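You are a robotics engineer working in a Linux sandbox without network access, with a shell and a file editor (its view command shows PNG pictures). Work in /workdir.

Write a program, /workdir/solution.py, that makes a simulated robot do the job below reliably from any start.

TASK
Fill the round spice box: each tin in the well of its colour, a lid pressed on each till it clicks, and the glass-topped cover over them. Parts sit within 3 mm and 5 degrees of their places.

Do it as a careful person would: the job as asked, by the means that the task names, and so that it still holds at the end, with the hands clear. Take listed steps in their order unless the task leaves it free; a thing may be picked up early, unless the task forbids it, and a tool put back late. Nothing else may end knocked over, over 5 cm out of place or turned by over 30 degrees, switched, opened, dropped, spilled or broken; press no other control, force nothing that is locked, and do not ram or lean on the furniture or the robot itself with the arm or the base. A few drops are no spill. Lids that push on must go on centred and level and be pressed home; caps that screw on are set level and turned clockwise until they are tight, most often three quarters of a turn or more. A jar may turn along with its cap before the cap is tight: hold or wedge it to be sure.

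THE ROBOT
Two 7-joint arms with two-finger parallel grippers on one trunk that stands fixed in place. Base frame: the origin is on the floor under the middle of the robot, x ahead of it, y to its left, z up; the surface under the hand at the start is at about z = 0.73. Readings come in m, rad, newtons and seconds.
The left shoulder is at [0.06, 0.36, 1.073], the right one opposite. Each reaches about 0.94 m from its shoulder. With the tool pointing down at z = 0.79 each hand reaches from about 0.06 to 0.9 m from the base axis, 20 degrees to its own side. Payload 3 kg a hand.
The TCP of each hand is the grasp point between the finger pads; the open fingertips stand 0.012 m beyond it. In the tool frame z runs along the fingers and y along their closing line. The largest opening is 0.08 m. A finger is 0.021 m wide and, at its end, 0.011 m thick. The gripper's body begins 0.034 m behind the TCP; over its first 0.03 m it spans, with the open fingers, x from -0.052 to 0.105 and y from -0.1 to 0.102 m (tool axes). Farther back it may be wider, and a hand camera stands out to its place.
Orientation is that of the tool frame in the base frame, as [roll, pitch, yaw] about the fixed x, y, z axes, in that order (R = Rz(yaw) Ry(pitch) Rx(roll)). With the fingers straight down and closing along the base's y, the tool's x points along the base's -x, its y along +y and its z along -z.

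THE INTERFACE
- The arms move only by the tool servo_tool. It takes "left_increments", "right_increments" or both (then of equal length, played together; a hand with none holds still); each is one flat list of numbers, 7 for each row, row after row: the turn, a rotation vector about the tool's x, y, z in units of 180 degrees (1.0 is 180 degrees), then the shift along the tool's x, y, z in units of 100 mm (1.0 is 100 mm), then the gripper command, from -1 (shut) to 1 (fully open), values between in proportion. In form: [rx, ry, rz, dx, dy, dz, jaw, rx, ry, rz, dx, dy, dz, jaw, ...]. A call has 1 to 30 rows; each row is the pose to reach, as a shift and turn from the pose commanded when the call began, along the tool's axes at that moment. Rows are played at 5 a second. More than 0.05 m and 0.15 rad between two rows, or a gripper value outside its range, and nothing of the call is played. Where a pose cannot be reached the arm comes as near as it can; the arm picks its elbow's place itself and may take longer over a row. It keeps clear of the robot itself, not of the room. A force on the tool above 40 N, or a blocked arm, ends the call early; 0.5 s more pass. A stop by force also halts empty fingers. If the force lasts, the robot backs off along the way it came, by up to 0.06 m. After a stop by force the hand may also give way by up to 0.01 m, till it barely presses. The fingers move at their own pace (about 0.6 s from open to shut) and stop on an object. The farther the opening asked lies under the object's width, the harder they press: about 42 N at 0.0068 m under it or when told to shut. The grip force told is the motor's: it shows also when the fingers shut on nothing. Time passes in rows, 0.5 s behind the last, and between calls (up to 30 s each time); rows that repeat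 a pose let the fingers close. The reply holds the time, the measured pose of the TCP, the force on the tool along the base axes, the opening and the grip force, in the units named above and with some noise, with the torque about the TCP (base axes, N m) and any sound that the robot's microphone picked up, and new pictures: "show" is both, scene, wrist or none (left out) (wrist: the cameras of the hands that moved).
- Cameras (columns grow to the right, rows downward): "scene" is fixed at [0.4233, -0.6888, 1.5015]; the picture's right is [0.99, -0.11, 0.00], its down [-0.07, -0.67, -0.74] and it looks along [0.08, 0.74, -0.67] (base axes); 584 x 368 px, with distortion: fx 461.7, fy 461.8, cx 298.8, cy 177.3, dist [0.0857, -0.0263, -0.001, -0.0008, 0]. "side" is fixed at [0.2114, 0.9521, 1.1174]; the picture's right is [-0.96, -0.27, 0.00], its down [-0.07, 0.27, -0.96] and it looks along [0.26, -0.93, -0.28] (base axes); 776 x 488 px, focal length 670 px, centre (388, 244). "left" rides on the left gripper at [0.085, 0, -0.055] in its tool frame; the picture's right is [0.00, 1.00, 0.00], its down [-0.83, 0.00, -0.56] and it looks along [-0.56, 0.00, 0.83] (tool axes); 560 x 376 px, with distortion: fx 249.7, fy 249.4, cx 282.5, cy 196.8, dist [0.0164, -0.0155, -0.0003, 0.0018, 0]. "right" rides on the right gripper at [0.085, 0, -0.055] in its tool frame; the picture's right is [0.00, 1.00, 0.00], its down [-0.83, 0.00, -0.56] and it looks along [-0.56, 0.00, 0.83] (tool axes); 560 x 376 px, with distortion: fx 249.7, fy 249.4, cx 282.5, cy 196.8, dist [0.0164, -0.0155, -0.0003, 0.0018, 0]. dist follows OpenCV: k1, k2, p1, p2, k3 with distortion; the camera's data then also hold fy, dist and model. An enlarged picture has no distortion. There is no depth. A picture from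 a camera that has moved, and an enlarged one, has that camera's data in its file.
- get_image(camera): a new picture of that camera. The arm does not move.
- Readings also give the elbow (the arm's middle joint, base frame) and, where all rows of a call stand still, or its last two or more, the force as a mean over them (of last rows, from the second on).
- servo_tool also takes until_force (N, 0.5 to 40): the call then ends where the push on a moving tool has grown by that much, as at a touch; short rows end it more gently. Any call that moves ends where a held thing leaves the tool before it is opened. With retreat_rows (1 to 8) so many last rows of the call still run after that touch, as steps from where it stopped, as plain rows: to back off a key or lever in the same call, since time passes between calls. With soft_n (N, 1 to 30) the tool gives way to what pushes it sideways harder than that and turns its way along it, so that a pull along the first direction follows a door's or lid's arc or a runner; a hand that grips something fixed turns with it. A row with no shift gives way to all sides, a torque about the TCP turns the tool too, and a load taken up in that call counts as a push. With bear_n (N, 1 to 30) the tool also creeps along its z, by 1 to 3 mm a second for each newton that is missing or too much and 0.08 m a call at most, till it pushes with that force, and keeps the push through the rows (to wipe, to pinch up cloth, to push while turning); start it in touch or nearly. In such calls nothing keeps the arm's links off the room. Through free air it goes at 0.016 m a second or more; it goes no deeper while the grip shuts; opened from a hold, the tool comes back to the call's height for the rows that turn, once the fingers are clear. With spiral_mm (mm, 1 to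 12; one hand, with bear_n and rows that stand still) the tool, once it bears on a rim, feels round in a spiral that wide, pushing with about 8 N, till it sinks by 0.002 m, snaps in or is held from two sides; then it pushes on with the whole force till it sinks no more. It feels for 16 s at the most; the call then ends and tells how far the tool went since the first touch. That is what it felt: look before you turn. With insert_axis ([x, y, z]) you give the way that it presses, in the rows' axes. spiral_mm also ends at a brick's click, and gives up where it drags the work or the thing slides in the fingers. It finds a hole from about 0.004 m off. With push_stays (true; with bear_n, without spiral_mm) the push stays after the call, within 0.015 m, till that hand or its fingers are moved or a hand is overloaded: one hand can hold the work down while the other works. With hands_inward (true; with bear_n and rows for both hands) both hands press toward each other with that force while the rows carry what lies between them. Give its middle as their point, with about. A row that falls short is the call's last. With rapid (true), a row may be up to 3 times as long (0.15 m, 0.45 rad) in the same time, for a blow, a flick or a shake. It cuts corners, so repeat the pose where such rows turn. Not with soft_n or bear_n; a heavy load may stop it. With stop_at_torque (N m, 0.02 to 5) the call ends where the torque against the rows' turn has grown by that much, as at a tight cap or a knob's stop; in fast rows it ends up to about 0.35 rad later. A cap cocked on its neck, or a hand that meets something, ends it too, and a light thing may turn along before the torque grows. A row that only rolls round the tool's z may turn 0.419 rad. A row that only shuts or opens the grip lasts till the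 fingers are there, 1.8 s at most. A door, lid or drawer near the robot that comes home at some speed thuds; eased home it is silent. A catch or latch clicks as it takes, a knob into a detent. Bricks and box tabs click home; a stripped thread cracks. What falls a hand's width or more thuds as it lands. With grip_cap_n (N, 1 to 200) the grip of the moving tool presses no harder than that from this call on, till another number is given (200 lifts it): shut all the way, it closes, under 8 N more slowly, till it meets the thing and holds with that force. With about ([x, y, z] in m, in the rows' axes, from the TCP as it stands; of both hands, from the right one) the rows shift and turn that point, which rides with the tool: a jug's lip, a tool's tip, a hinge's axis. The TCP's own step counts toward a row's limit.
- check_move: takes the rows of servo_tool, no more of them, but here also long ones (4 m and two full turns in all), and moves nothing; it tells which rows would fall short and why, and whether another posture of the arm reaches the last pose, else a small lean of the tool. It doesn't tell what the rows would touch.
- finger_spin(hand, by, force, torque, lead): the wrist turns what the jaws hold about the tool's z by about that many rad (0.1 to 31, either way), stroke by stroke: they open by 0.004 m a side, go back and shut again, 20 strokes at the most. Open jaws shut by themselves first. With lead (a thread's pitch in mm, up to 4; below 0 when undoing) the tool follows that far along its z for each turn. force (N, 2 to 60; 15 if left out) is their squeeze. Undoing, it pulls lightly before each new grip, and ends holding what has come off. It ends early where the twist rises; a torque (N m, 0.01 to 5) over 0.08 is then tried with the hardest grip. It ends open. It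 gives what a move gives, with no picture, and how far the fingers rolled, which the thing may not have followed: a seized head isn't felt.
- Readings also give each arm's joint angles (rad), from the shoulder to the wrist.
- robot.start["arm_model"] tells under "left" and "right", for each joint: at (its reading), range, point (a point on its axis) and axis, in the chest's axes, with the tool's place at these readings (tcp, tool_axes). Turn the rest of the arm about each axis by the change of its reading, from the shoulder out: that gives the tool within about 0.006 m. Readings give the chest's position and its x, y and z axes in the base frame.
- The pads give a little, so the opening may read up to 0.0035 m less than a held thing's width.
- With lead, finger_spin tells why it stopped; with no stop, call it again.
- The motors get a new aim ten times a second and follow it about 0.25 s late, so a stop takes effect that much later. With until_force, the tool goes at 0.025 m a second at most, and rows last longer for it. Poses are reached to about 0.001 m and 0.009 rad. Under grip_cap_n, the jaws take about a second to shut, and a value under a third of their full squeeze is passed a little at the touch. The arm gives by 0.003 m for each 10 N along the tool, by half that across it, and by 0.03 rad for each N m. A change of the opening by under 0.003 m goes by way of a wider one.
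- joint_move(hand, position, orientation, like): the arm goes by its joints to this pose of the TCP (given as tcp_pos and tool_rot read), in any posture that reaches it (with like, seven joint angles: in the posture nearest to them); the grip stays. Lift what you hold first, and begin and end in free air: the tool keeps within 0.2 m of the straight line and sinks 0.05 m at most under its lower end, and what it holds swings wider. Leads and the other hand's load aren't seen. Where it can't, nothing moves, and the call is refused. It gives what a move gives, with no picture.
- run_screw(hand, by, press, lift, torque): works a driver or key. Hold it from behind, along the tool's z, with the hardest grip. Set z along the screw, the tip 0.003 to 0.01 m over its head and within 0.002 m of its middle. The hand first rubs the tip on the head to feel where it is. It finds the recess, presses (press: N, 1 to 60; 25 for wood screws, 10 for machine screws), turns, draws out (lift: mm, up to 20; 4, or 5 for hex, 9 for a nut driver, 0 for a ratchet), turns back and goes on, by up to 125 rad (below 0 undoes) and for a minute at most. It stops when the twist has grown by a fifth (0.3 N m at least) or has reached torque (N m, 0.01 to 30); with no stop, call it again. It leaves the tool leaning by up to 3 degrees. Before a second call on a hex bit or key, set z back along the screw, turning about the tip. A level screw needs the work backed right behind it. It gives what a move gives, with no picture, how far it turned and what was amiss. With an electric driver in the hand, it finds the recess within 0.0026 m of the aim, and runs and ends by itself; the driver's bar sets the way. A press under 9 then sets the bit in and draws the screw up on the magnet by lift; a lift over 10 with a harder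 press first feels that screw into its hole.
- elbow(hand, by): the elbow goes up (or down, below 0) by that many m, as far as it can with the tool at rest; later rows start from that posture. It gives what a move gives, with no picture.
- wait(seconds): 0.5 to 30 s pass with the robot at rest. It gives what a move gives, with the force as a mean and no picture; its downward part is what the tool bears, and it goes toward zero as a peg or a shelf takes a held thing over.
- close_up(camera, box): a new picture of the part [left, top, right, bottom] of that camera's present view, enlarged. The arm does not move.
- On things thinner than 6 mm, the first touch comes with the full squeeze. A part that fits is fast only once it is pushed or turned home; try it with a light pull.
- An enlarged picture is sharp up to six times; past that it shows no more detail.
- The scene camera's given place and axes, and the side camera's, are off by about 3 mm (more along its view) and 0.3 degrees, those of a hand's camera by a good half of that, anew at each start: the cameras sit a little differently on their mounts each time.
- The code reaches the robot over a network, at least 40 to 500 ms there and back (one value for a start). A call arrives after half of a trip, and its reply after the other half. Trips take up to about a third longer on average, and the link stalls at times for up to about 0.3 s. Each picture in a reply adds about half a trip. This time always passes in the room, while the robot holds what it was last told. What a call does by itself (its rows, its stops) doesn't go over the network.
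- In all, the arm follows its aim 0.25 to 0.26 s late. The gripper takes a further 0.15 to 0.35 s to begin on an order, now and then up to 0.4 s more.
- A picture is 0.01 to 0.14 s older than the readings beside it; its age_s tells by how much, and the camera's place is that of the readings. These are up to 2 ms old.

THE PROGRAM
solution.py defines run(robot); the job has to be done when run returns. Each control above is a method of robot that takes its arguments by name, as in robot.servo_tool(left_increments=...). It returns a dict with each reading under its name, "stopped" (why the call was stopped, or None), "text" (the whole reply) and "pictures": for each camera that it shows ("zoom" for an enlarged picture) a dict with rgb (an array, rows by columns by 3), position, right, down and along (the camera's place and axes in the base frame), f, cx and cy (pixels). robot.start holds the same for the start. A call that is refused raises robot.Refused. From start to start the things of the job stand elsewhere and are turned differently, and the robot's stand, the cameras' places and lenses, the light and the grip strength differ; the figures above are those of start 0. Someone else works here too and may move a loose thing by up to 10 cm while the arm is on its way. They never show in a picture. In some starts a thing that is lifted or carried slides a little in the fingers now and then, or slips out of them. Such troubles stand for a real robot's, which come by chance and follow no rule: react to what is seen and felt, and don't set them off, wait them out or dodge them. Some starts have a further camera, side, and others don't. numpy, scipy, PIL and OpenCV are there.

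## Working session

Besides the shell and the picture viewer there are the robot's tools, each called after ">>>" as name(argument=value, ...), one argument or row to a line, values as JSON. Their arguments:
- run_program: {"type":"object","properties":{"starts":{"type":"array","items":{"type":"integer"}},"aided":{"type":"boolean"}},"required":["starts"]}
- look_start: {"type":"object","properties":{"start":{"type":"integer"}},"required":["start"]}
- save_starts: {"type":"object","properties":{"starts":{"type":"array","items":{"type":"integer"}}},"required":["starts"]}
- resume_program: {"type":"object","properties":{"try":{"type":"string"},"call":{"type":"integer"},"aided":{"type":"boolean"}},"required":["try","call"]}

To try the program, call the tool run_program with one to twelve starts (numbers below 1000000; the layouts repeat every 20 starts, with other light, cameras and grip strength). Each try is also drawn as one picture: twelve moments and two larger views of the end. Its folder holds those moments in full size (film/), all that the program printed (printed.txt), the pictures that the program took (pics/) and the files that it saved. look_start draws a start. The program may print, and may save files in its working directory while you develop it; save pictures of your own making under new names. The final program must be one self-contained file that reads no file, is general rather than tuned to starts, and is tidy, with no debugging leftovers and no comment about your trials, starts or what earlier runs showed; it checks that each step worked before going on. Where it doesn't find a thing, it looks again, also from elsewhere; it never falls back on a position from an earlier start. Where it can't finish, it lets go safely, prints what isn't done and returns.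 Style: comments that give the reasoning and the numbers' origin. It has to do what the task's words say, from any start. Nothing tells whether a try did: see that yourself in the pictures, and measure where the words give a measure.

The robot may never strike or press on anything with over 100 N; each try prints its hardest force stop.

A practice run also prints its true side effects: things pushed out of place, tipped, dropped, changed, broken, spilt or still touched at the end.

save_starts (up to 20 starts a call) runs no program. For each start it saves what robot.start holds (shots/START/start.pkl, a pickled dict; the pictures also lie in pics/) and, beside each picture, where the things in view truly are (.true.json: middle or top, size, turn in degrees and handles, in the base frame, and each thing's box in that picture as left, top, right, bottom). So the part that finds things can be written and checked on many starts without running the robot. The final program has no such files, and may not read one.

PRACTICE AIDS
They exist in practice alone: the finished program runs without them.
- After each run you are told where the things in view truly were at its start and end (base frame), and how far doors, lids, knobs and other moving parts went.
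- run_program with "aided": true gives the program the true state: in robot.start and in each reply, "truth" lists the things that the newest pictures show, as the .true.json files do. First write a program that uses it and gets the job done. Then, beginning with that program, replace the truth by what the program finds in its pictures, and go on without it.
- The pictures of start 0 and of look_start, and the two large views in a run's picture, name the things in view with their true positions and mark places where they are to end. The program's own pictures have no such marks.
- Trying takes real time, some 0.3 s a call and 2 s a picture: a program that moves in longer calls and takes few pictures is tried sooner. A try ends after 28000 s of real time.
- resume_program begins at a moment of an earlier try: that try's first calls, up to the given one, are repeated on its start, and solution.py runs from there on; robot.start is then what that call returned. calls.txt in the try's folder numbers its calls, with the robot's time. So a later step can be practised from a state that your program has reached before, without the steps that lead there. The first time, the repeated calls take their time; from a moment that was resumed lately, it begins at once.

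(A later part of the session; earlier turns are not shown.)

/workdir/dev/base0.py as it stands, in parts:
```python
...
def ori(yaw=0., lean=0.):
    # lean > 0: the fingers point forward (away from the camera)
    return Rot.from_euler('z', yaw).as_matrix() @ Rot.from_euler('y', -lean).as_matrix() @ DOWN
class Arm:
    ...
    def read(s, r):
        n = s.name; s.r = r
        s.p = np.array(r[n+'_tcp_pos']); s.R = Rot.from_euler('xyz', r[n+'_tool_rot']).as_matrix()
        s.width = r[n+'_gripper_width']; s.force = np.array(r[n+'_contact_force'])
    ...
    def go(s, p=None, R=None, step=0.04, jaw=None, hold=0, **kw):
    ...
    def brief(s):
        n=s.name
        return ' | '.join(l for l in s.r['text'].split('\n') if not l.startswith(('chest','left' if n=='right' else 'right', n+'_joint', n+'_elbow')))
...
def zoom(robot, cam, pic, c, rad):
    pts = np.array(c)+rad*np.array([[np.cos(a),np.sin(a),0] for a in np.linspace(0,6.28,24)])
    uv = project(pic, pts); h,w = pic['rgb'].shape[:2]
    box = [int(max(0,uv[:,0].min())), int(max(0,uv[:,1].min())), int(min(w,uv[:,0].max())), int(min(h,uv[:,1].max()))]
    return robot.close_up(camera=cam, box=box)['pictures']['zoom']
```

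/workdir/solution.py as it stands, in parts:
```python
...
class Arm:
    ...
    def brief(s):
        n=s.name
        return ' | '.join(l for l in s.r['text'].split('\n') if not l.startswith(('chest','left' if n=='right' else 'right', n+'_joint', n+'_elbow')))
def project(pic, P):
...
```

View /workdir/dev/m0.png

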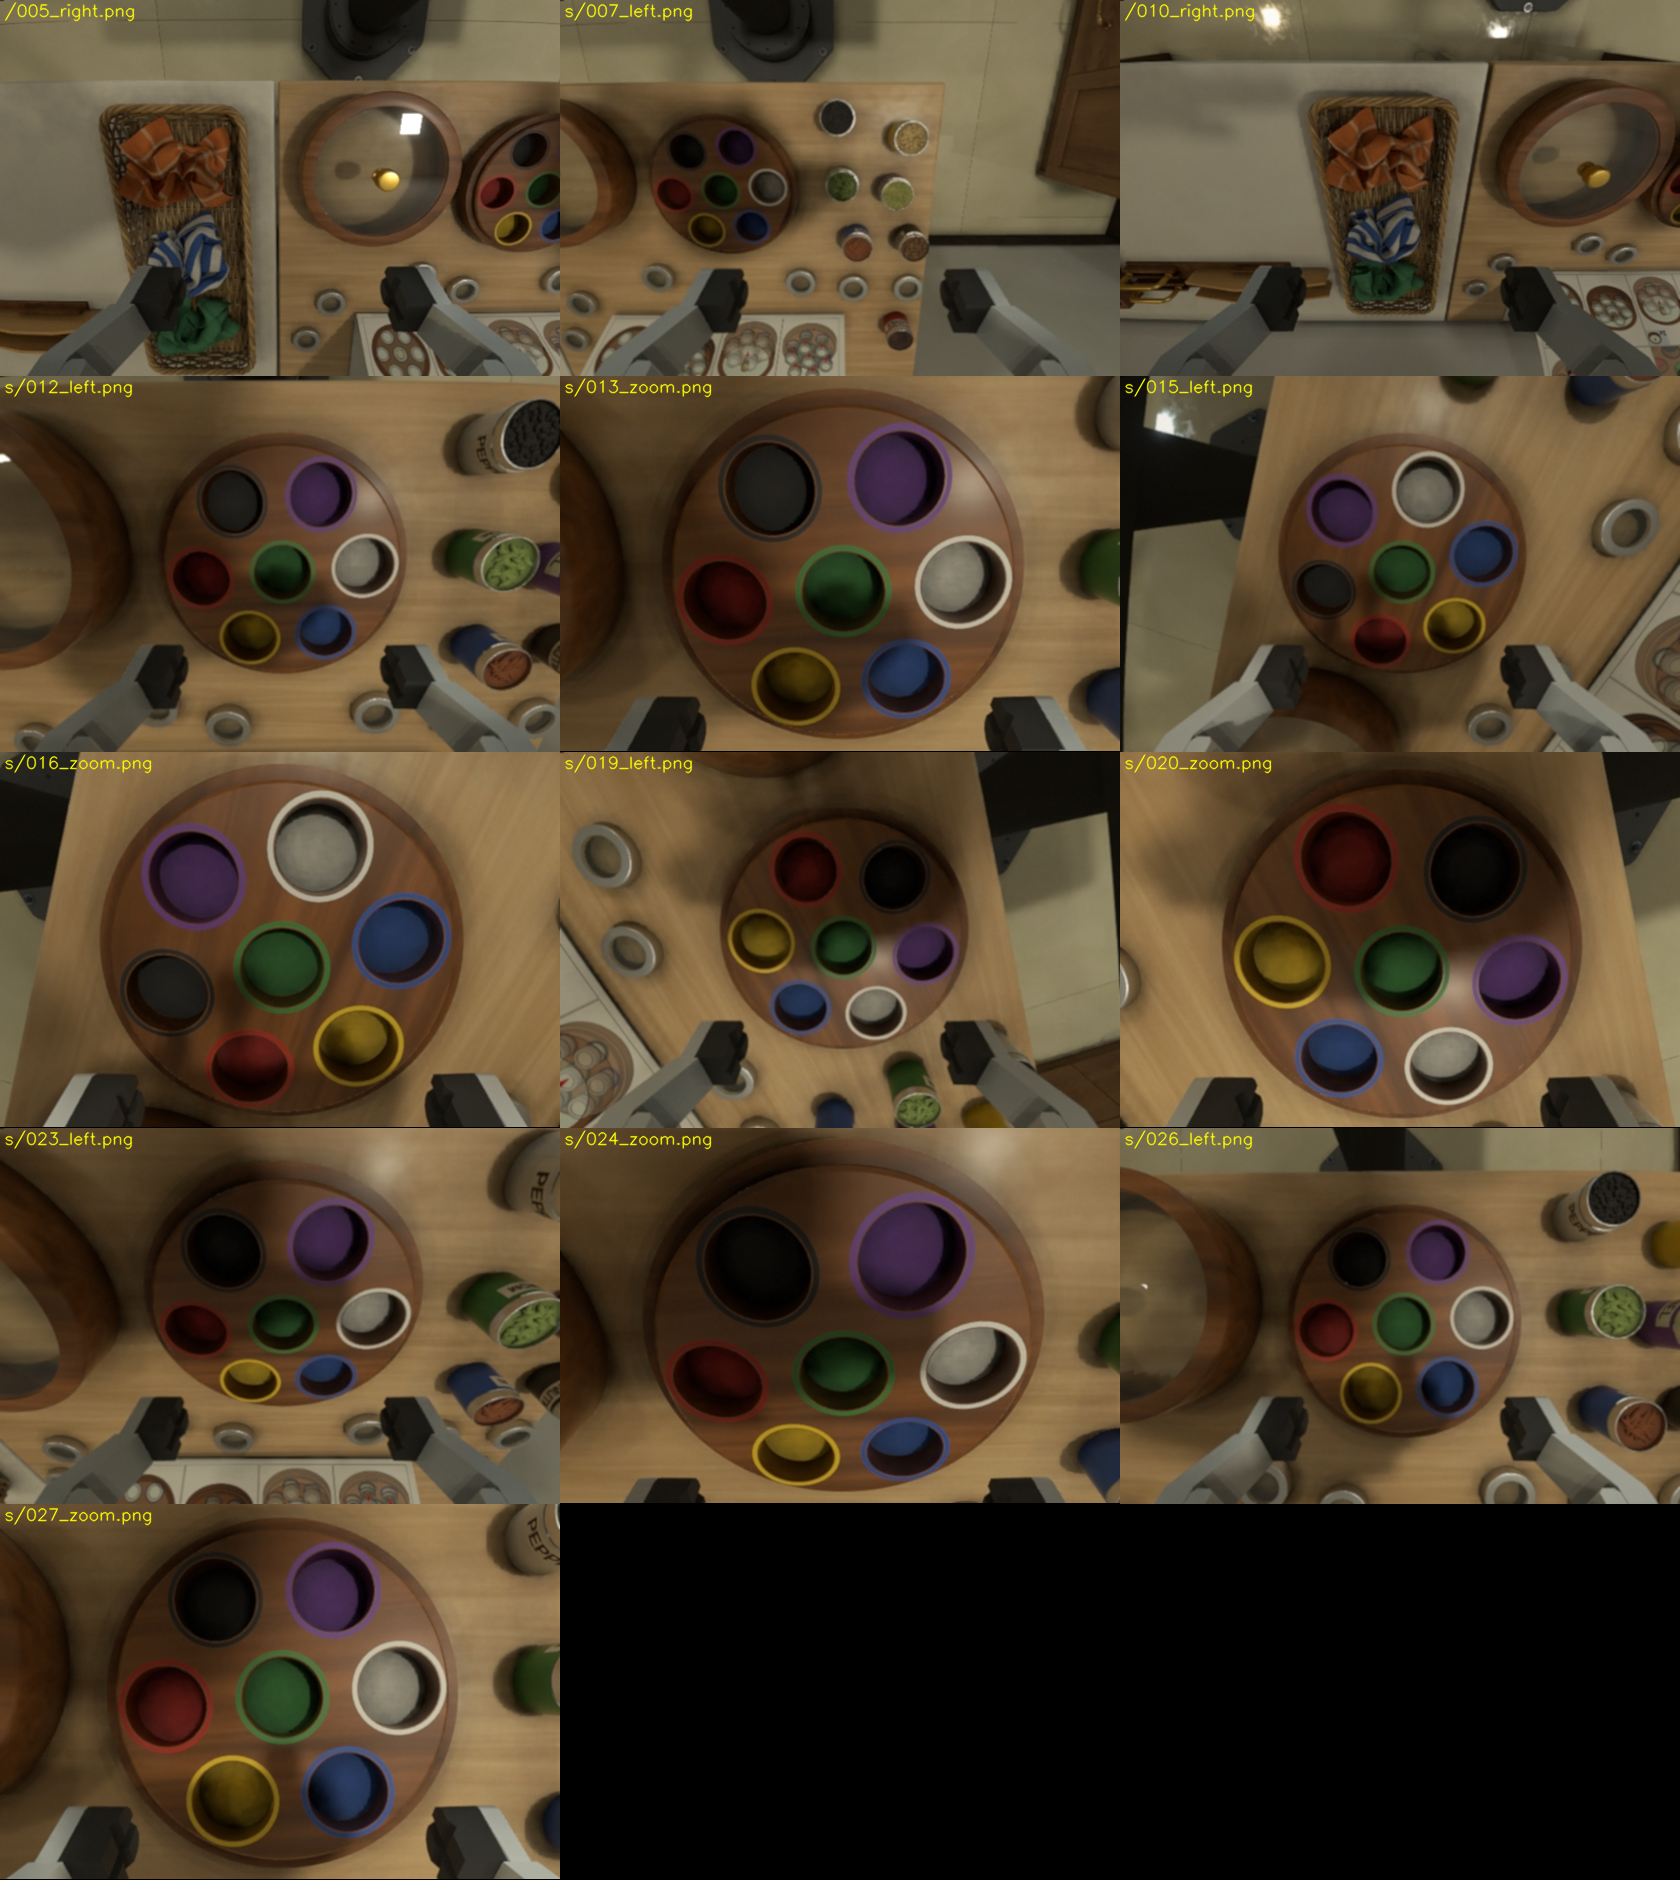

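```bash
cd /workdir; cat > dev/vis0.py <<'E'
import numpy as np, cv2, pickle, json
from scipy.spatial.transform import Rotation as Rot
from scipy.optimize import least_squares
from scipy import ndimage as ndi
class View:
    def __init__(s, pic, mount=np.zeros(6)):
        s.pic=pic; s.rgb = pic['rgb'].astype(np.float32)
        s.K = np.array([[pic['f'],0,pic['cx']],[0,pic.get('fy',pic['f']),pic['cy']],[0,0,1.]])
        s.dist = np.array(pic.get('dist',np.zeros(5)),float)
        u,_,vt = np.linalg.svd(np.array([pic['right'],pic['down'],pic['along']]).T); s.R0=u@vt; s.p0=np.array(pic['position'],float)
        s.remount(mount)
    def remount(s,m):
        s.p = s.p0+s.R0@m[:3]; s.R = s.R0@Rot.from_rotvec(m[3:6]).as_matrix()
    def project(s,P):
        q=(np.asarray(P)-s.p)@s.R; z=np.maximum(q[...,2],1e-3); x,y=q[...,0]/z,q[...,1]/z
        k1,k2,p1,p2,k3=s.dist; r2=np.minimum(x*x+y*y,3.); k=1+r2*(k1+r2*(k2+r2*k3))
        x,y=x*k+2*p1*x*y+p2*(r2+2*x*x), y*k+p1*(r2+2*y*y)+2*p2*x*y
        return np.stack([s.K[0,0]*x+s.K[0,2]-OFF, s.K[1,1]*y+s.K[1,2]-OFF],-1)
    def sample(s,P):
        uv=s.project(P).astype(np.float32)
        return cv2.remap(s.rgb,uv[...,0],uv[...,1],cv2.INTER_CUBIC,borderMode=cv2.BORDER_REPLICATE)
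    def top(s,c,z,half,res):
        g=np.arange(-half,half+res/2,res); X,Y=np.meshgrid(c[0]-g,c[1]-g,indexing='ij')
        return s.sample(np.stack([X,Y,np.full_like(X,z)],-1))
OFF=0.5
def load(path):
    d=json.load(open(path[:-4]+'.json')); d={k:(np.array(v) if isinstance(v,list) else v) for k,v in d.items()}
    d['rgb']=cv2.imread(path)[...,::-1].copy(); return d
E
cat > dev/t1.py <<'E'
import sys; sys.path.insert(0,'/workdir/dev')
from vis0 import *
import vis0
log=pickle.load(open('/workdir/runs/003_start0/log.pkl','rb'))
for tag,n,p,R,pic in log:
    print(tag,n,(R.T@(pic['position']-p)).round(4),(R.T@pic['along']).round(4),pic['f'],pic['cx'],pic['cy'],pic['rgb'].shape)
for tags in (['blockzoom'],['block'],['blockzoom','block']):
  for off in (0,0.5):
    vis0.OFF=off
    V=[View(l[4]) for l in log if l[0] in tags]
    x=np.array([0.453,0.077,0.76,np.radians(-86),0.066,0.0275,0,0,0,0,0,0.])
    def wells(x):
        a=x[3]+np.arange(6)*np.pi/3
        return np.vstack([x[:3],x[:3]+x[4]*np.c_[np.cos(a),np.sin(a),0*a]])
    for span in (0.004,0.002,0.0015,0.0015):
        obs=[]
        for v in V:
            v.remount(x[6:]); a=np.linspace(0,2*np.pi,72,endpoint=False); d=np.c_[np.cos(a),np.sin(a),0*a]
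            t=np.arange(-span,span+1e-6,0.0001); rays=[];ks=[]
            for k,c in enumerate(wells(x)):
                pr=v.sample(c+d[:,None]*(x[5]+t)[None,:,None])
                g=np.linalg.norm(ndi.gaussian_filter1d(pr,3,axis=1,order=1,mode='nearest'),axis=2)
                i=g.argmax(1); ok=(i>2)&(i<len(t)-3)
                P=c+d*(x[5]+t[i])[:,None]; rays.append(((P-v.p)@v.R)[ok]); ks+= [k]*ok.sum()
            obs.append((np.vstack(rays),np.array(ks)))
        def res(x):
            out=[];W=wells(x)
            for v,(r,k) in zip(V,obs):
                v.remount(x[6:]); D=r@v.R.T; P=v.p+D*((x[2]-v.p[2])/D[:,2])[:,None]
                out.append(np.linalg.norm(P-W[k],axis=1)-x[5])
            return np.concatenate(out)*1000
        s=least_squares(res,x,loss='cauchy',f_scale=0.2,x_scale=0.001); x=s.x
    print(tags,off,'med',np.median(abs(s.fun)).round(3),'xyz',(x[:3]*1000).round(2),'yaw',np.degrees(x[3]).round(2),'R',(x[4:6]*1000).round(2),'mount',(x[6:9]*1000).round(2),np.degrees(x[9:]).round(3))
V=[View(l[4],x[6:]) for l in log if l[0]=='blockzoom']
im=np.mean([v.top(x[:2],x[2],0.115,0.00025) for v in V],0)
cv2.imwrite('/workdir/dev/m0.png',np.clip(im*1.6,0,255)[...,::-1])
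E
python3 dev/t1.py
```

```text
survey right [ 0.0843 -0.0007 -0.0557] [-0.5615 -0.001   0.8274] 249.7 282.5 196.8 (376, 560, 3)
survey left [ 0.0846  0.0013 -0.0548] [-0.5617 -0.0011  0.8275] 249.7 282.5 196.8 (376, 560, 3)
park right [ 0.0837 -0.0001 -0.0547] [-0.5607 -0.004   0.8281] 249.7 282.5 196.8 (376, 560, 3)
block left [ 0.084   0.0009 -0.0542] [-0.5616 -0.0017  0.8274] 249.7 282.5 196.8 (376, 560, 3)
blockzoom left [ 0.0843  0.0013 -0.0544] [-0.5626 -0.0028  0.8267] 363.8 283.3 216.3 (375, 560, 3)
block left [ 0.0856  0.0007 -0.0547] [-0.5622  0.001   0.827 ] 249.7 282.5 196.8 (376, 560, 3)
blockzoom left [ 0.0856  0.0006 -0.0547] [-0.5622  0.0013  0.827 ] 366.7 282.6 216.6 (375, 560, 3)
block left [ 0.0841  0.0001 -0.0546] [-5.629e-01 -2.000e-04  8.265e-01] 249.7 282.5 196.8 (376, 560, 3)
blockzoom left [ 0.0843  0.0003 -0.0546] [-5.631e-01 -7.000e-04  8.264e-01] 362.4 279.7 221.4 (375, 560, 3)
block left [ 0.0844  0.0004 -0.0544] [-5.622e-01  5.000e-04  8.270e-01] 249.7 282.5 196.8 (376, 560, 3)
blockzoom left [ 0.0844  0.0003 -0.0545] [-5.621e-01  8.000e-04  8.271e-01] 360.6 282.3 246.5 (375, 560, 3)
block left [ 0.0846  0.0009 -0.0549] [-5.617e-01 -2.000e-04  8.273e-01] 249.7 282.5 196.8 (376, 560, 3)
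blockzoom left [ 0.0844  0.0008 -0.0548] [-5.620e-01 -1.000e-04  8.271e-01] 375.5 280.5 194.7 (375, 560, 3)
['blockzoom'] 0 med 0.468 xyz [453.41  77.95 755.64] yaw -87.83 R [39.89 14.83] mount [ 6.09 -4.08 89.03] [-1.402 -2.393  2.052]
['blockzoom'] 0.5 med 0.213 xyz [453.67  78.1  762.33] yaw -76.32 R [10.3   3.63] mount [ -1.89   1.65 174.97] [ 1.467  3.472 -8.709]
['block'] 0 med 0.456 xyz [453.46  77.89 758.28] yaw -85.57 R [35.38 12.99] mount [  5.08   2.39 100.03] [ 1.312 -2.193 -0.26 ]
['block'] 0.5 med 0.285 xyz [453.67  78.17 759.46] yaw -91.62 R [7.94 2.87] mount [  1.22   1.44 184.57] [ 3.535 -2.736  5.888]
['blockzoom', 'block'] 0 med 0.441 xyz [453.45  77.85 757.67] yaw -85.02 R [35.71 13.13] mount [ 4.66  1.94 99.77] [ 1.164 -1.997 -0.715]
['blockzoom', 'block'] 0.5 med 0.247 xyz [453.67  78.12 762.92] yaw -86.3 R [10.22  3.59] mount [-1.1000e-01  1.5800e+00  1.7457e+02] [1.415 0.201 0.849][ WARN:0@17.290] global loadsave.cpp:1063 imwrite_ Unsupported depth image for selected encoder is fallbacked to CV_8U.
```

View /workdir/dev/m0.png

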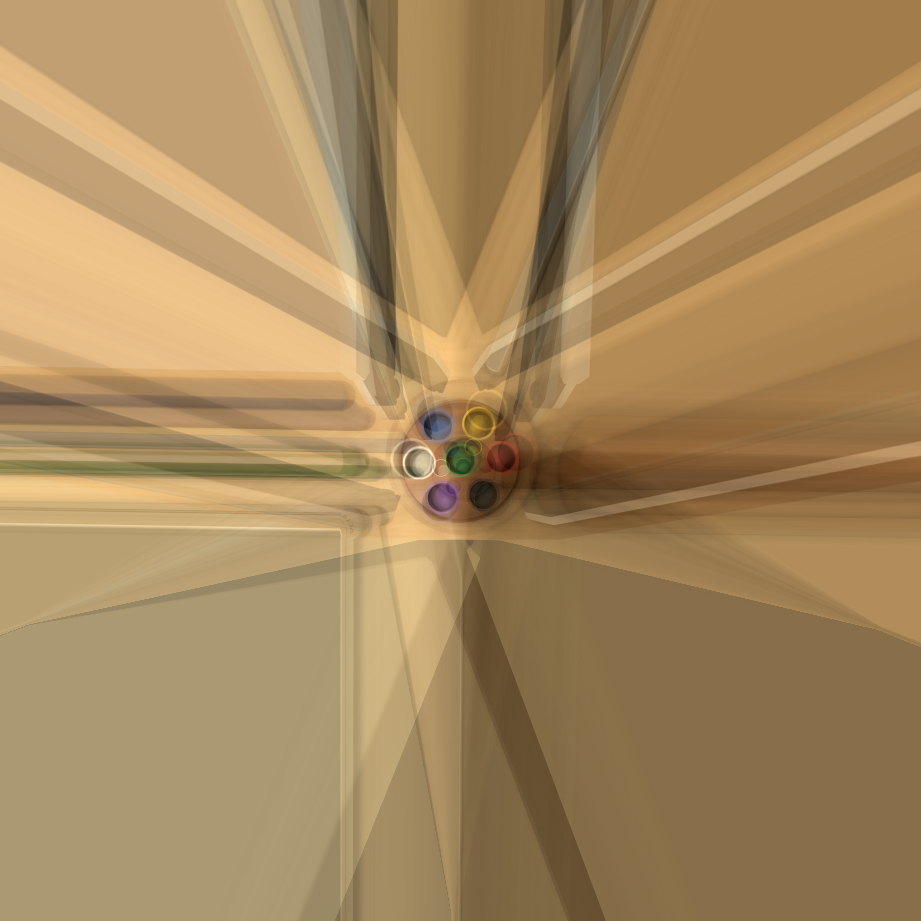

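```bash
cd /workdir; python3 - <<'E'
s=open('dev/t1.py').read()
s=s.replace("return np.concatenate(out)*1000","return np.r_[np.concatenate(out)*1000*0.066/x[4]]").replace("s=least_squares(res,x,loss='cauchy',f_scale=0.2,x_scale=0.001); x=s.x","""def full(x):
            r=res(x); return np.r_[np.sign(r)*np.sqrt(np.log1p((r/0.2)**2)),x[6:9]/0.0017*3,x[9:]/0.003*3,(x[2]-0.7602)/0.0001]
        s=least_squares(full,x,x_scale=0.001); x=s.x; s.fun=res(x)""").replace("for tag,n,p,R,pic in log:","for tag,n,p,R,pic in []:")
s=s.replace("(0.004,0.002,0.0015,0.0015)","(0.003,0.002,0.0015,0.0012,0.0012,0.0012)").replace("np.clip(im*1.6,0,255)","np.uint8(np.clip(im*1.6,0,255))").replace("0.115,0.00025","0.115,0.0003")
open('dev/t1.py','w').write(s)
E
python3 dev/t1.py
```

```text
['blockzoom'] 0 med 0.5 xyz [453.07  77.79 760.01] yaw -84.75 R [66.43 25.41] mount [-0.04 -0.12 -0.22] [ 0.033 -0.025  0.017]
['blockzoom'] 0.5 med 0.491 xyz [453.06  77.77 759.98] yaw -84.7 R [66.45 25.4 ] mount [-0.25 -0.32 -0.16] [ 0.056 -0.051  0.011]
['block'] 0 med 0.492 xyz [453.08  77.88 760.11] yaw -84.78 R [66.08 25.27] mount [ 0.38 -0.07  0.27] [ 0.01  -0.045 -0.001]
['block'] 0.5 med 0.432 xyz [453.09  77.79 760.04] yaw -85.08 R [66.04 25.34] mount [-0.08 -0.2   0.12] [ 0.092 -0.069  0.015]
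['blockzoom', 'block'] 0 med 0.458 xyz [453.14  77.88 760.06] yaw -84.44 R [66.57 25.4 ] mount [-0.06  0.14 -0.19] [0.086 0.015 0.002]
['blockzoom', 'block'] 0.5 med 0.435 xyz [453.07  77.82 759.97] yaw -85.08 R [66.17 25.36] mount [-0.02 -0.18 -0.01] [ 0.095 -0.089  0.028]
```

View /workdir/dev/m0.png

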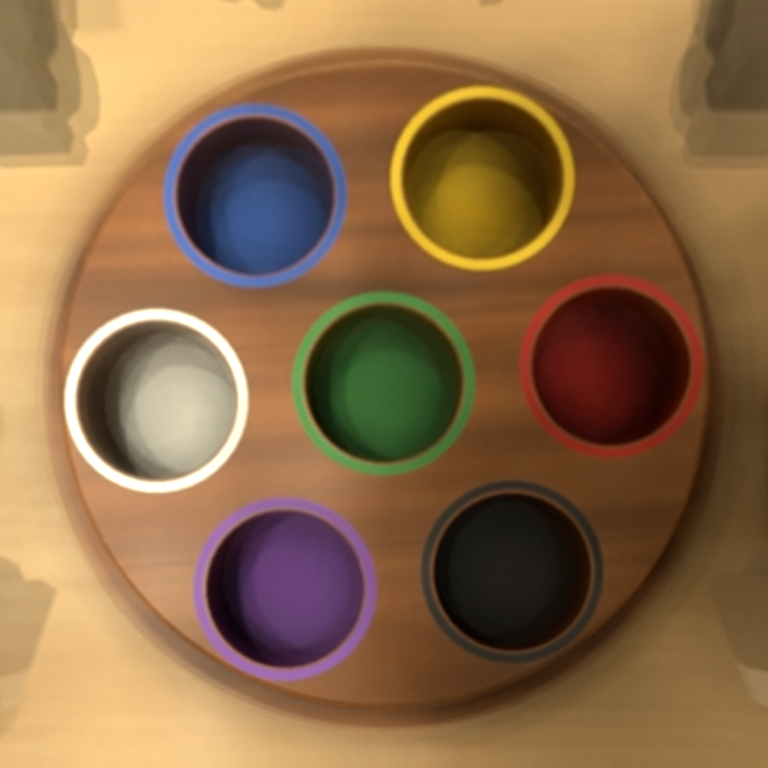

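```bash
cd /workdir; sed -i 's/np.radians(-86),0.066/np.radians(-86),0.0685/; s/(0.003,0.002,0.0015,0.0012,0.0012,0.0012)/(0.0015,0.0015,0.0012,0.0012,0.0012)/; s/\/0.0017\*3/\/0.0017/; s/\/0.003\*3/\/0.003/; s/0.7602)\/0.0001/0.7602)\/0.001/' dev/t1.py; python3 dev/t1.py
```

```text
['blockzoom'] 0 med 0.101 xyz [453.11  77.77 760.25] yaw -85.68 R [68.3  27.48] mount [-0.14  0.12 -0.1 ] [ 0.095 -0.009  0.032]
['blockzoom'] 0.5 med 0.099 xyz [453.11  77.78 760.25] yaw -85.7 R [68.25 27.46] mount [-0.27 -0.02  0.05] [ 0.132 -0.048  0.057]
['block'] 0 med 0.19 xyz [453.18  77.83 760.82] yaw -85.87 R [68.78 27.76] mount [ 0.59  0.75 -2.03] [ 0.197 -0.136  0.172]
['block'] 0.5 med 0.191 xyz [453.19  77.83 760.76] yaw -85.94 R [68.66 27.71] mount [ 0.43  0.51 -1.57] [ 0.247 -0.202  0.255]
['blockzoom', 'block'] 0 med 0.19 xyz [453.14  77.82 760.46] yaw -85.8 R [68.46 27.58] mount [ 0.21  0.32 -0.74] [ 0.12  -0.07   0.141]
['blockzoom', 'block'] 0.5 med 0.19 xyz [453.14  77.81 760.42] yaw -85.86 R [68.31 27.51] mount [ 0.06  0.19 -0.24] [ 0.178 -0.122  0.21 ]
```

```bash
cd /workdir; cat >> dev/base0.py <<'E'
def fine(A, p, R=None, **kw):
    p=np.array(p,float); R = A.cR if R is None else R
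    A.go(p, R, hold=2, **kw)
    for i in range(3):
        e = p-A.p; er = R@A.R.T
        print('   fine', (e*1000).round(1), Rot.from_matrix(er).as_rotvec().round(4))
        if np.linalg.norm(e)<0.0002: break
        A.go(A.cp+e, er@A.cR, hold=2)
def tr(r,name):
    return [(t['centre'],t['tilt']) for t in r['truth'] if t['name'].startswith(name)]
E
cat dev/base0.py - > solution.py <<'E'
def run(robot):
    L, R = Arm(robot,'left'), Arm(robot,'right')
    T = {t['name']: t for t in robot.start['truth']}
    B = np.array([0.4531,0.0778,0.76])
    log=[]
    def shot(A, tag, c, rad):
        r = robot.get_image(camera=A.name); p = r['pictures'][A.name]; A.read(r)
        z = zoom(robot,A.name,p,c,rad); log.append((tag, A.name, A.p, A.R, z)); print(tag, A.brief()); return p
    def side(c,rad=0.06):
        pic=robot.start['pictures']['side']; u,v=project(pic,c)[0]; h=rad*pic['f']/np.linalg.norm(c-pic['position'])
        r=robot.close_up(camera='side', box=[int(u-1.5*h),int(v-h),int(u+1.5*h),int(v+h)]); log.append(('side','side',None,None,r['pictures']['zoom'])); return r
    R.go([0.35,-0.42,1.03], ori(0,0))
    c = np.array(T['green cardamom tin']['centre']); c[2]=0.774
    L.go(c+[0,0,0.07], ori(), jaw=0.062); print(L.brief())
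    for i in range(4):
        L.read(robot.wait(seconds=0.5)); print(L.p, L.r['left_tool_rot'])
    fine(L,c+[0,0,0.07], ori()); shot(L,'tin_hi',c,0.04)
    fine(L,c+[0,0,0.025], ori()); shot(L,'tin_lo',c,0.04)
    L.go(L.cp-[0,0,0.031], step=0.01, hold=1); print(L.brief())
    L.go(jaw=0, hold=2, grip_cap_n=25); print(L.brief()); shot(L,'tin_grip',c,0.04); side(c)
    L.go(L.cp+[0,0,0.06], step=0.015); L.read(robot.wait(seconds=1)); print(L.brief())
    fine(L,[B[0],B[1],0.768+0.035], ori()); shot(L,'tin_held',L.p+[0,0,0.006],0.04); shot(L,'tin_held',B,0.05); r=side(L.p); print(tr(r,'green'))
    L.go(L.cp-[0,0,0.04], step=0.004, until_force=4); print(L.brief()); r=side(L.p); print(tr(r,'green'))
    L.go(jaw=0.056, hold=2); print(L.brief())
    L.go(L.cp+[0,0,0.05], step=0.015); shot(L,'tin_in',B+[0,0,0.024],0.04); r=side(B); print(tr(r,'green'))
    c=np.array([0.623,0.18,0.742])
    L.go(L.cp+[0,0,0.03]); fine(L,c+[0,0,0.07], ori(), jaw=0.066); shot(L,'lid_hi',c,0.04)
    fine(L,c+[0,0,0.03], ori(), jaw=0.066); shot(L,'lid_lo',c,0.04)
    L.go(L.cp-[0,0,0.028], step=0.01, hold=1); print(L.brief())
    L.go(jaw=0, hold=2, grip_cap_n=40); print(L.brief()); shot(L,'lid_grip',c,0.04); side(c)
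    L.go(L.cp+[0,0,0.08], step=0.015)
    fine(L,[B[0],B[1],0.805], ori()); shot(L,'lid_held',L.p-[0,0,0.002],0.04); r=side(L.p-[0,0,0.01]); print(tr(r,'window'))
    L.go(L.cp-[0,0,0.03], step=0.003, until_force=3); print(L.brief()); r=side(L.p); print(tr(r,'window'))
    for i in range(14):
        L.go(L.cp-[0,0,0.001], hold=2, until_force=25); print(L.cp[2].round(4), L.brief())
        if L.force[2]>30: break
    r=side(L.p); print(tr(r,'window'))
    L.go(jaw=0.06, hold=2); print(L.brief())
    L.go(L.cp+[0,0,0.05], step=0.015); shot(L,'lid_on',B+[0,0,0.026],0.04); r=side(B); print(tr(r,'window'))
    c=np.array([0.429,-0.168,0.806]); side(c-[0,0,0.015],0.035)
    pickle.dump(log, open('log.pkl','wb'))
E
```

```text
(no output)
```

>>> run_program(
  starts=[0],
  aided=true,
)

```text
start 0: the program crashed; ended at 14 s after 11 calls; force stops 0; side effects: none; picture: runs/004_start0/film.png
truly, at the start (base frame, m): round spice block middle [0.453, 0.077, 0.745], turned -86.0 degrees; green cardamom tin middle [0.443, 0.251, 0.752], turned -119.0 degrees; red cloves tin middle [0.712, 0.349, 0.752], turned -90.0 degrees; yellow ginger tin middle [0.378, 0.341, 0.752], turned -121.0 degrees; blue cinnamon tin middle [0.539, 0.274, 0.752], turned -157.0 degrees; white pepper tin middle [0.353, 0.245, 0.752], turned 54.0 degrees; purple fennel tin middle [0.455, 0.328, 0.752], turned -72.0 degrees; black nutmeg tin middle [0.539, 0.359, 0.752], turned 20.0 degrees; glass-topped cover middle [0.429, -0.168, 0.768], turned -94.0 degrees; window lid middle [0.635, 0.27, 0.736], turned 105.0 degrees; window lid middle [0.623, 0.18, 0.736], turned 126.0 degrees; window lid middle [0.635, 0.365, 0.736], turned -9.0 degrees; window lid middle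 [0.641, 0.016, 0.736], turned 103.0 degrees; window lid middle [0.613, -0.062, 0.736], turned 96.0 degrees; window lid middle [0.752, -0.254, 0.736], turned -86.0 degrees; window lid middle [0.669, -0.213, 0.736], turned 12.0 degrees
truly, at the end (base frame, m): round spice block middle [0.453, 0.077, 0.745], turned -86.0 degrees; green cardamom tin middle [0.443, 0.251, 0.752], turned -119.0 degrees; red cloves tin middle [0.712, 0.349, 0.752], turned -90.0 degrees; yellow ginger tin middle [0.378, 0.341, 0.752], turned -121.0 degrees; blue cinnamon tin middle [0.539, 0.274, 0.752], turned -157.0 degrees; white pepper tin middle [0.353, 0.245, 0.752], turned 54.0 degrees; purple fennel tin middle [0.455, 0.328, 0.752], turned -72.0 degrees; black nutmeg tin middle [0.539, 0.359, 0.752], turned 20.0 degrees; glass-topped cover middle [0.429, -0.168, 0.768], turned -94.0 degrees; window lid middle [0.635, 0.27, 0.736], turned 105.0 degrees; window lid middle [0.623, 0.18, 0.736], turned 126.0 degrees; window lid middle [0.635, 0.365, 0.736], turned -9.0 degrees; window lid middle [0.641, 0.016, 0.736], turned 103.0 degrees; window lid middle [0.613, -0.062, 0.736], turned 96.0 degrees; window lid middle [0.752, -0.254, 0.736], turned -86.0 degrees; window lid middle [0.669, -0.213, 0.736], turned 12.0 degrees
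time: 5.0 | left_tcp_pos: [0.4426, 0.2503, 0.8437] | left_tool_rot: [3.14, 0.0, 3.141] | left_contact_force: [-1.2, -0.7, -0.6] | left_moment: [-0.01, -0.05, 0.0] | left_gripper_width: 0.0621 | left_finger_force: 0.1 | left joints allow a turn about the tool's z of: [4.014, -1.745]
[0.4431 0.2506 0.8441] [-3.142, 0.0, 3.141]
[0.4431 0.2506 0.8441] [-3.142, 0.0, 3.141]
[0.4431 0.2506 0.8441] [-3.142, 0.0, 3.141]
[0.4431 0.2506 0.8441] [-3.142, 0.0, 3.141]
   fine [-0.1  0.4 -0.1] [-0.0004  0.      0.0006]
   fine [ 0.  -0.6  0. ] [-0.0004  0.      0.0006]
   fine [0.2 0.3 1. ] [-0.0004  0.      0.0006]
Traceback (most recent call last):
  File "solution.py", line 73, in run
    fine(L,c+[0,0,0.07], ori()); shot(L,'tin_hi',c,0.04)
                                 ~~~~^^^^^^^^^^^^^^^^^^^
  File "solution.py", line 63, in shot
    r = robot.get_image(camera=A.name); p = r['pictures'][A.name]; A.read(r)
                                                                   ~~~~~~^^^
  File "solution.py", line 13, in read
    s.p = np.array(r[n+'_tcp_pos']); s.R = Rot.from_euler('xyz', r[n+'_tool_rot']).as_matrix()
                   ~^^^^^^^^^^^^^^
KeyError: 'left_tcp_pos'
```

```bash
cd /workdir; sed -i 's/p = r\[.pictures.\]\[A.name\]; A.read(r)/p = r["pictures"][A.name]/' solution.py
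python3 - <<'E'
s=open('/workdir/solution.py').read()
s=s.replace("    fine(L,c+[0,0,0.07], ori()); shot(L,'tin_hi'","""    for d in [(0,0,0)]*3+[(0,0.3,0)]*4+[(0,-0.3,0)]*4+[(0.3,0,0)]*4+[(-0.3,0,0)]*4+[(0,0,-0.3)]*3:
        L.go(L.cp+np.array(d)/1000, hold=1); a=L.p-L.cp; L.read(robot.wait(seconds=0.5)); print(d, (a*1000).round(1), ((L.p-L.cp)*1000).round(1), L.r['left_tool_rot'])
    fine(L,c+[0,0,0.07], ori()); shot(L,'tin_hi'""")
s=s.replace("if not l.startswith(('chest',","if 'joints allow' not in l and not l.startswith(('chest',").replace("return ' | '.join(l for","return ' | '.join(l.replace(n+'_','') for")
open('/workdir/solution.py','w').write(s)
E
```

```text
(no output)
```

>>> run_program(
  starts=[0],
  aided=true,
)

```text
start 0: the program ran to its end; ended at 132 s after 133 calls; force stops 0; side effects: none; picture: runs/005_start0/film.png
truly, at the start (base frame, m): round spice block middle [0.453, 0.077, 0.745], turned -86.0 degrees; green cardamom tin middle [0.443, 0.251, 0.752], turned -119.0 degrees; red cloves tin middle [0.712, 0.349, 0.752], turned -90.0 degrees; yellow ginger tin middle [0.378, 0.341, 0.752], turned -121.0 degrees; blue cinnamon tin middle [0.539, 0.274, 0.752], turned -157.0 degrees; white pepper tin middle [0.353, 0.245, 0.752], turned 54.0 degrees; purple fennel tin middle [0.455, 0.328, 0.752], turned -72.0 degrees; black nutmeg tin middle [0.539, 0.359, 0.752], turned 20.0 degrees; glass-topped cover middle [0.429, -0.168, 0.768], turned -94.0 degrees; window lid middle [0.635, 0.27, 0.736], turned 105.0 degrees; window lid middle [0.623, 0.18, 0.736], turned 126.0 degrees; window lid middle [0.635, 0.365, 0.736], turned -9.0 degrees; window lid middle [0.641, 0.016, 0.736], turned 103.0 degrees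; window lid middle [0.613, -0.062, 0.736], turned 96.0 degrees; window lid middle [0.752, -0.254, 0.736], turned -86.0 degrees; window lid middle [0.669, -0.213, 0.736], turned 12.0 degrees
truly, at the end (base frame, m): round spice block middle [0.453, 0.077, 0.745], turned -86.0 degrees; green cardamom tin middle [0.454, 0.077, 0.764], turned -119.0 degrees; red cloves tin middle [0.712, 0.349, 0.752], turned -90.0 degrees; yellow ginger tin middle [0.378, 0.341, 0.752], turned -121.0 degrees; blue cinnamon tin middle [0.539, 0.274, 0.752], turned -157.0 degrees; white pepper tin middle [0.353, 0.245, 0.752], turned 54.0 degrees; purple fennel tin middle [0.455, 0.328, 0.752], turned -72.0 degrees; black nutmeg tin middle [0.539, 0.359, 0.752], turned 20.0 degrees; glass-topped cover middle [0.429, -0.168, 0.768], turned -94.0 degrees; window lid middle [0.635, 0.27, 0.736], turned 105.0 degrees; window lid middle [0.624, 0.179, 0.736], turned 125.0 degrees; window lid middle [0.635, 0.365, 0.736], turned -9.0 degrees; window lid middle [0.641, 0.016, 0.736], turned 103.0 degrees; window lid middle [0.613, -0.062, 0.736], turned 96.0 degrees; window lid middle [0.752, -0.254, 0.736], turned -86.0 degrees; window lid middle [0.669, -0.213, 0.736], turned 12.0 degrees
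 13.59] | moment: [-0.02, 0.16, 0.03] | gripper_width: 0.0 | finger_force: 30.8
0.7911 time: 120.6 | tcp_pos: [0.4528, 0.0781, 0.7979] | tool_rot: [-3.141, 0.001, -3.138] | contact_force: [-7.3, 1.2, 16.3] | mean force: [-6.53, 0.42, 15.96] | moment: [0.01, 0.15, 0.03] | gripper_width: 0.0 | finger_force: 30.3
0.7901 time: 121.8 | tcp_pos: [0.4528, 0.0781, 0.7979] | tool_rot: [-3.14, 0.001, -3.138] | contact_force: [-4.5, 1.0, 16.9] | mean force: [-4.65, 1.15, 17.88] | moment: [0.02, 0.18, 0.0] | gripper_width: 0.0 | finger_force: 30.6
0.7891 time: 123.0 | tcp_pos: [0.4528, 0.0781, 0.7979] | tool_rot: [-3.14, 0.001, -3.138] | contact_force: [-5.8, 1.5, 20.7] | mean force: [-5.71, 1.04, 20.12] | moment: [0.05, 0.17, -0.02] | gripper_width: 0.0 | finger_force: 30.6
0.7881 time: 124.2 | tcp_pos: [0.4528, 0.0781, 0.7978] | tool_rot: [-3.14, 0.001, -3.138] | contact_force: [-6.0, 2.9, 22.0] | mean force: [-6.68, 1.9, 22.75] | moment: [0.07, 0.2, 0.02] | gripper_width: 0.0 | finger_force: 30.6
0.7871 time: 125.4 | tcp_pos: [0.4529, 0.0781, 0.7978] | tool_rot: [-3.141, 0.001, -3.138] | contact_force: [-7.8, 6.1, 27.3] | mean force: [-7.6, 5.71, 28.4] | moment: [0.11, 0.19, 0.0] | gripper_width: 0.0 | finger_force: 30.8
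0.7861 time: 126.6 | tcp_pos: [0.4529, 0.0781, 0.7978] | tool_rot: [-3.14, 0.003, -3.138] | contact_force: [-5.4, 3.4, 29.0] | mean force: [-5.92, 3.58, 29.59] | moment: [0.08, 0.22, 0.0] | gripper_width: 0.0 | finger_force: 31.0
0.7851 time: 127.8 | tcp_pos: [0.453, 0.078, 0.7978] | tool_rot: [-3.14, 0.003, -3.138] | contact_force: [-8.6, 3.6, 31.4] | mean force: [-8.56, 3.58, 30.46] | moment: [0.07, 0.23, 0.03] | gripper_width: 0.0 | finger_force: 30.4
[([0.635, 0.27, 0.736], 0), ([0.624, 0.179, 0.736], 0), ([0.635, 0.365, 0.736], 0), ([0.641, 0.016, 0.736], 0), ([0.613, -0.062, 0.736], 0), ([0.752, -0.254, 0.736], 0), ([0.669, -0.213, 0.736], 0)]
time: 130.4 | tcp_pos: [0.4536, 0.078, 0.7971] | tool_rot: [3.14, 0.0, -3.138] | contact_force: [0.2, 0.3, -0.1] | mean force: [-0.26, 0.21, 0.41] | moment: [-0.01, 0.01, 0.0] | gripper_width: 0.06 | finger_force: 0.1
lid_on time: 131.8 | tcp_pos: [0.4536, 0.0783, 0.8359] | tool_rot: [-3.141, 0.0, -3.138] | contact_force: [0.2, 0.5, 0.1] | moment: [0.0, 0.03, -0.01] | gripper_width: 0.06 | finger_force: 0.0
[([0.635, 0.27, 0.736], 0), ([0.624, 0.179, 0.736], 0), ([0.635, 0.365, 0.736], 0), ([0.641, 0.016, 0.736], 0), ([0.613, -0.062, 0.736], 0), ([0.752, -0.254, 0.736], 0), ([0.669, -0.213, 0.736], 0)]
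```

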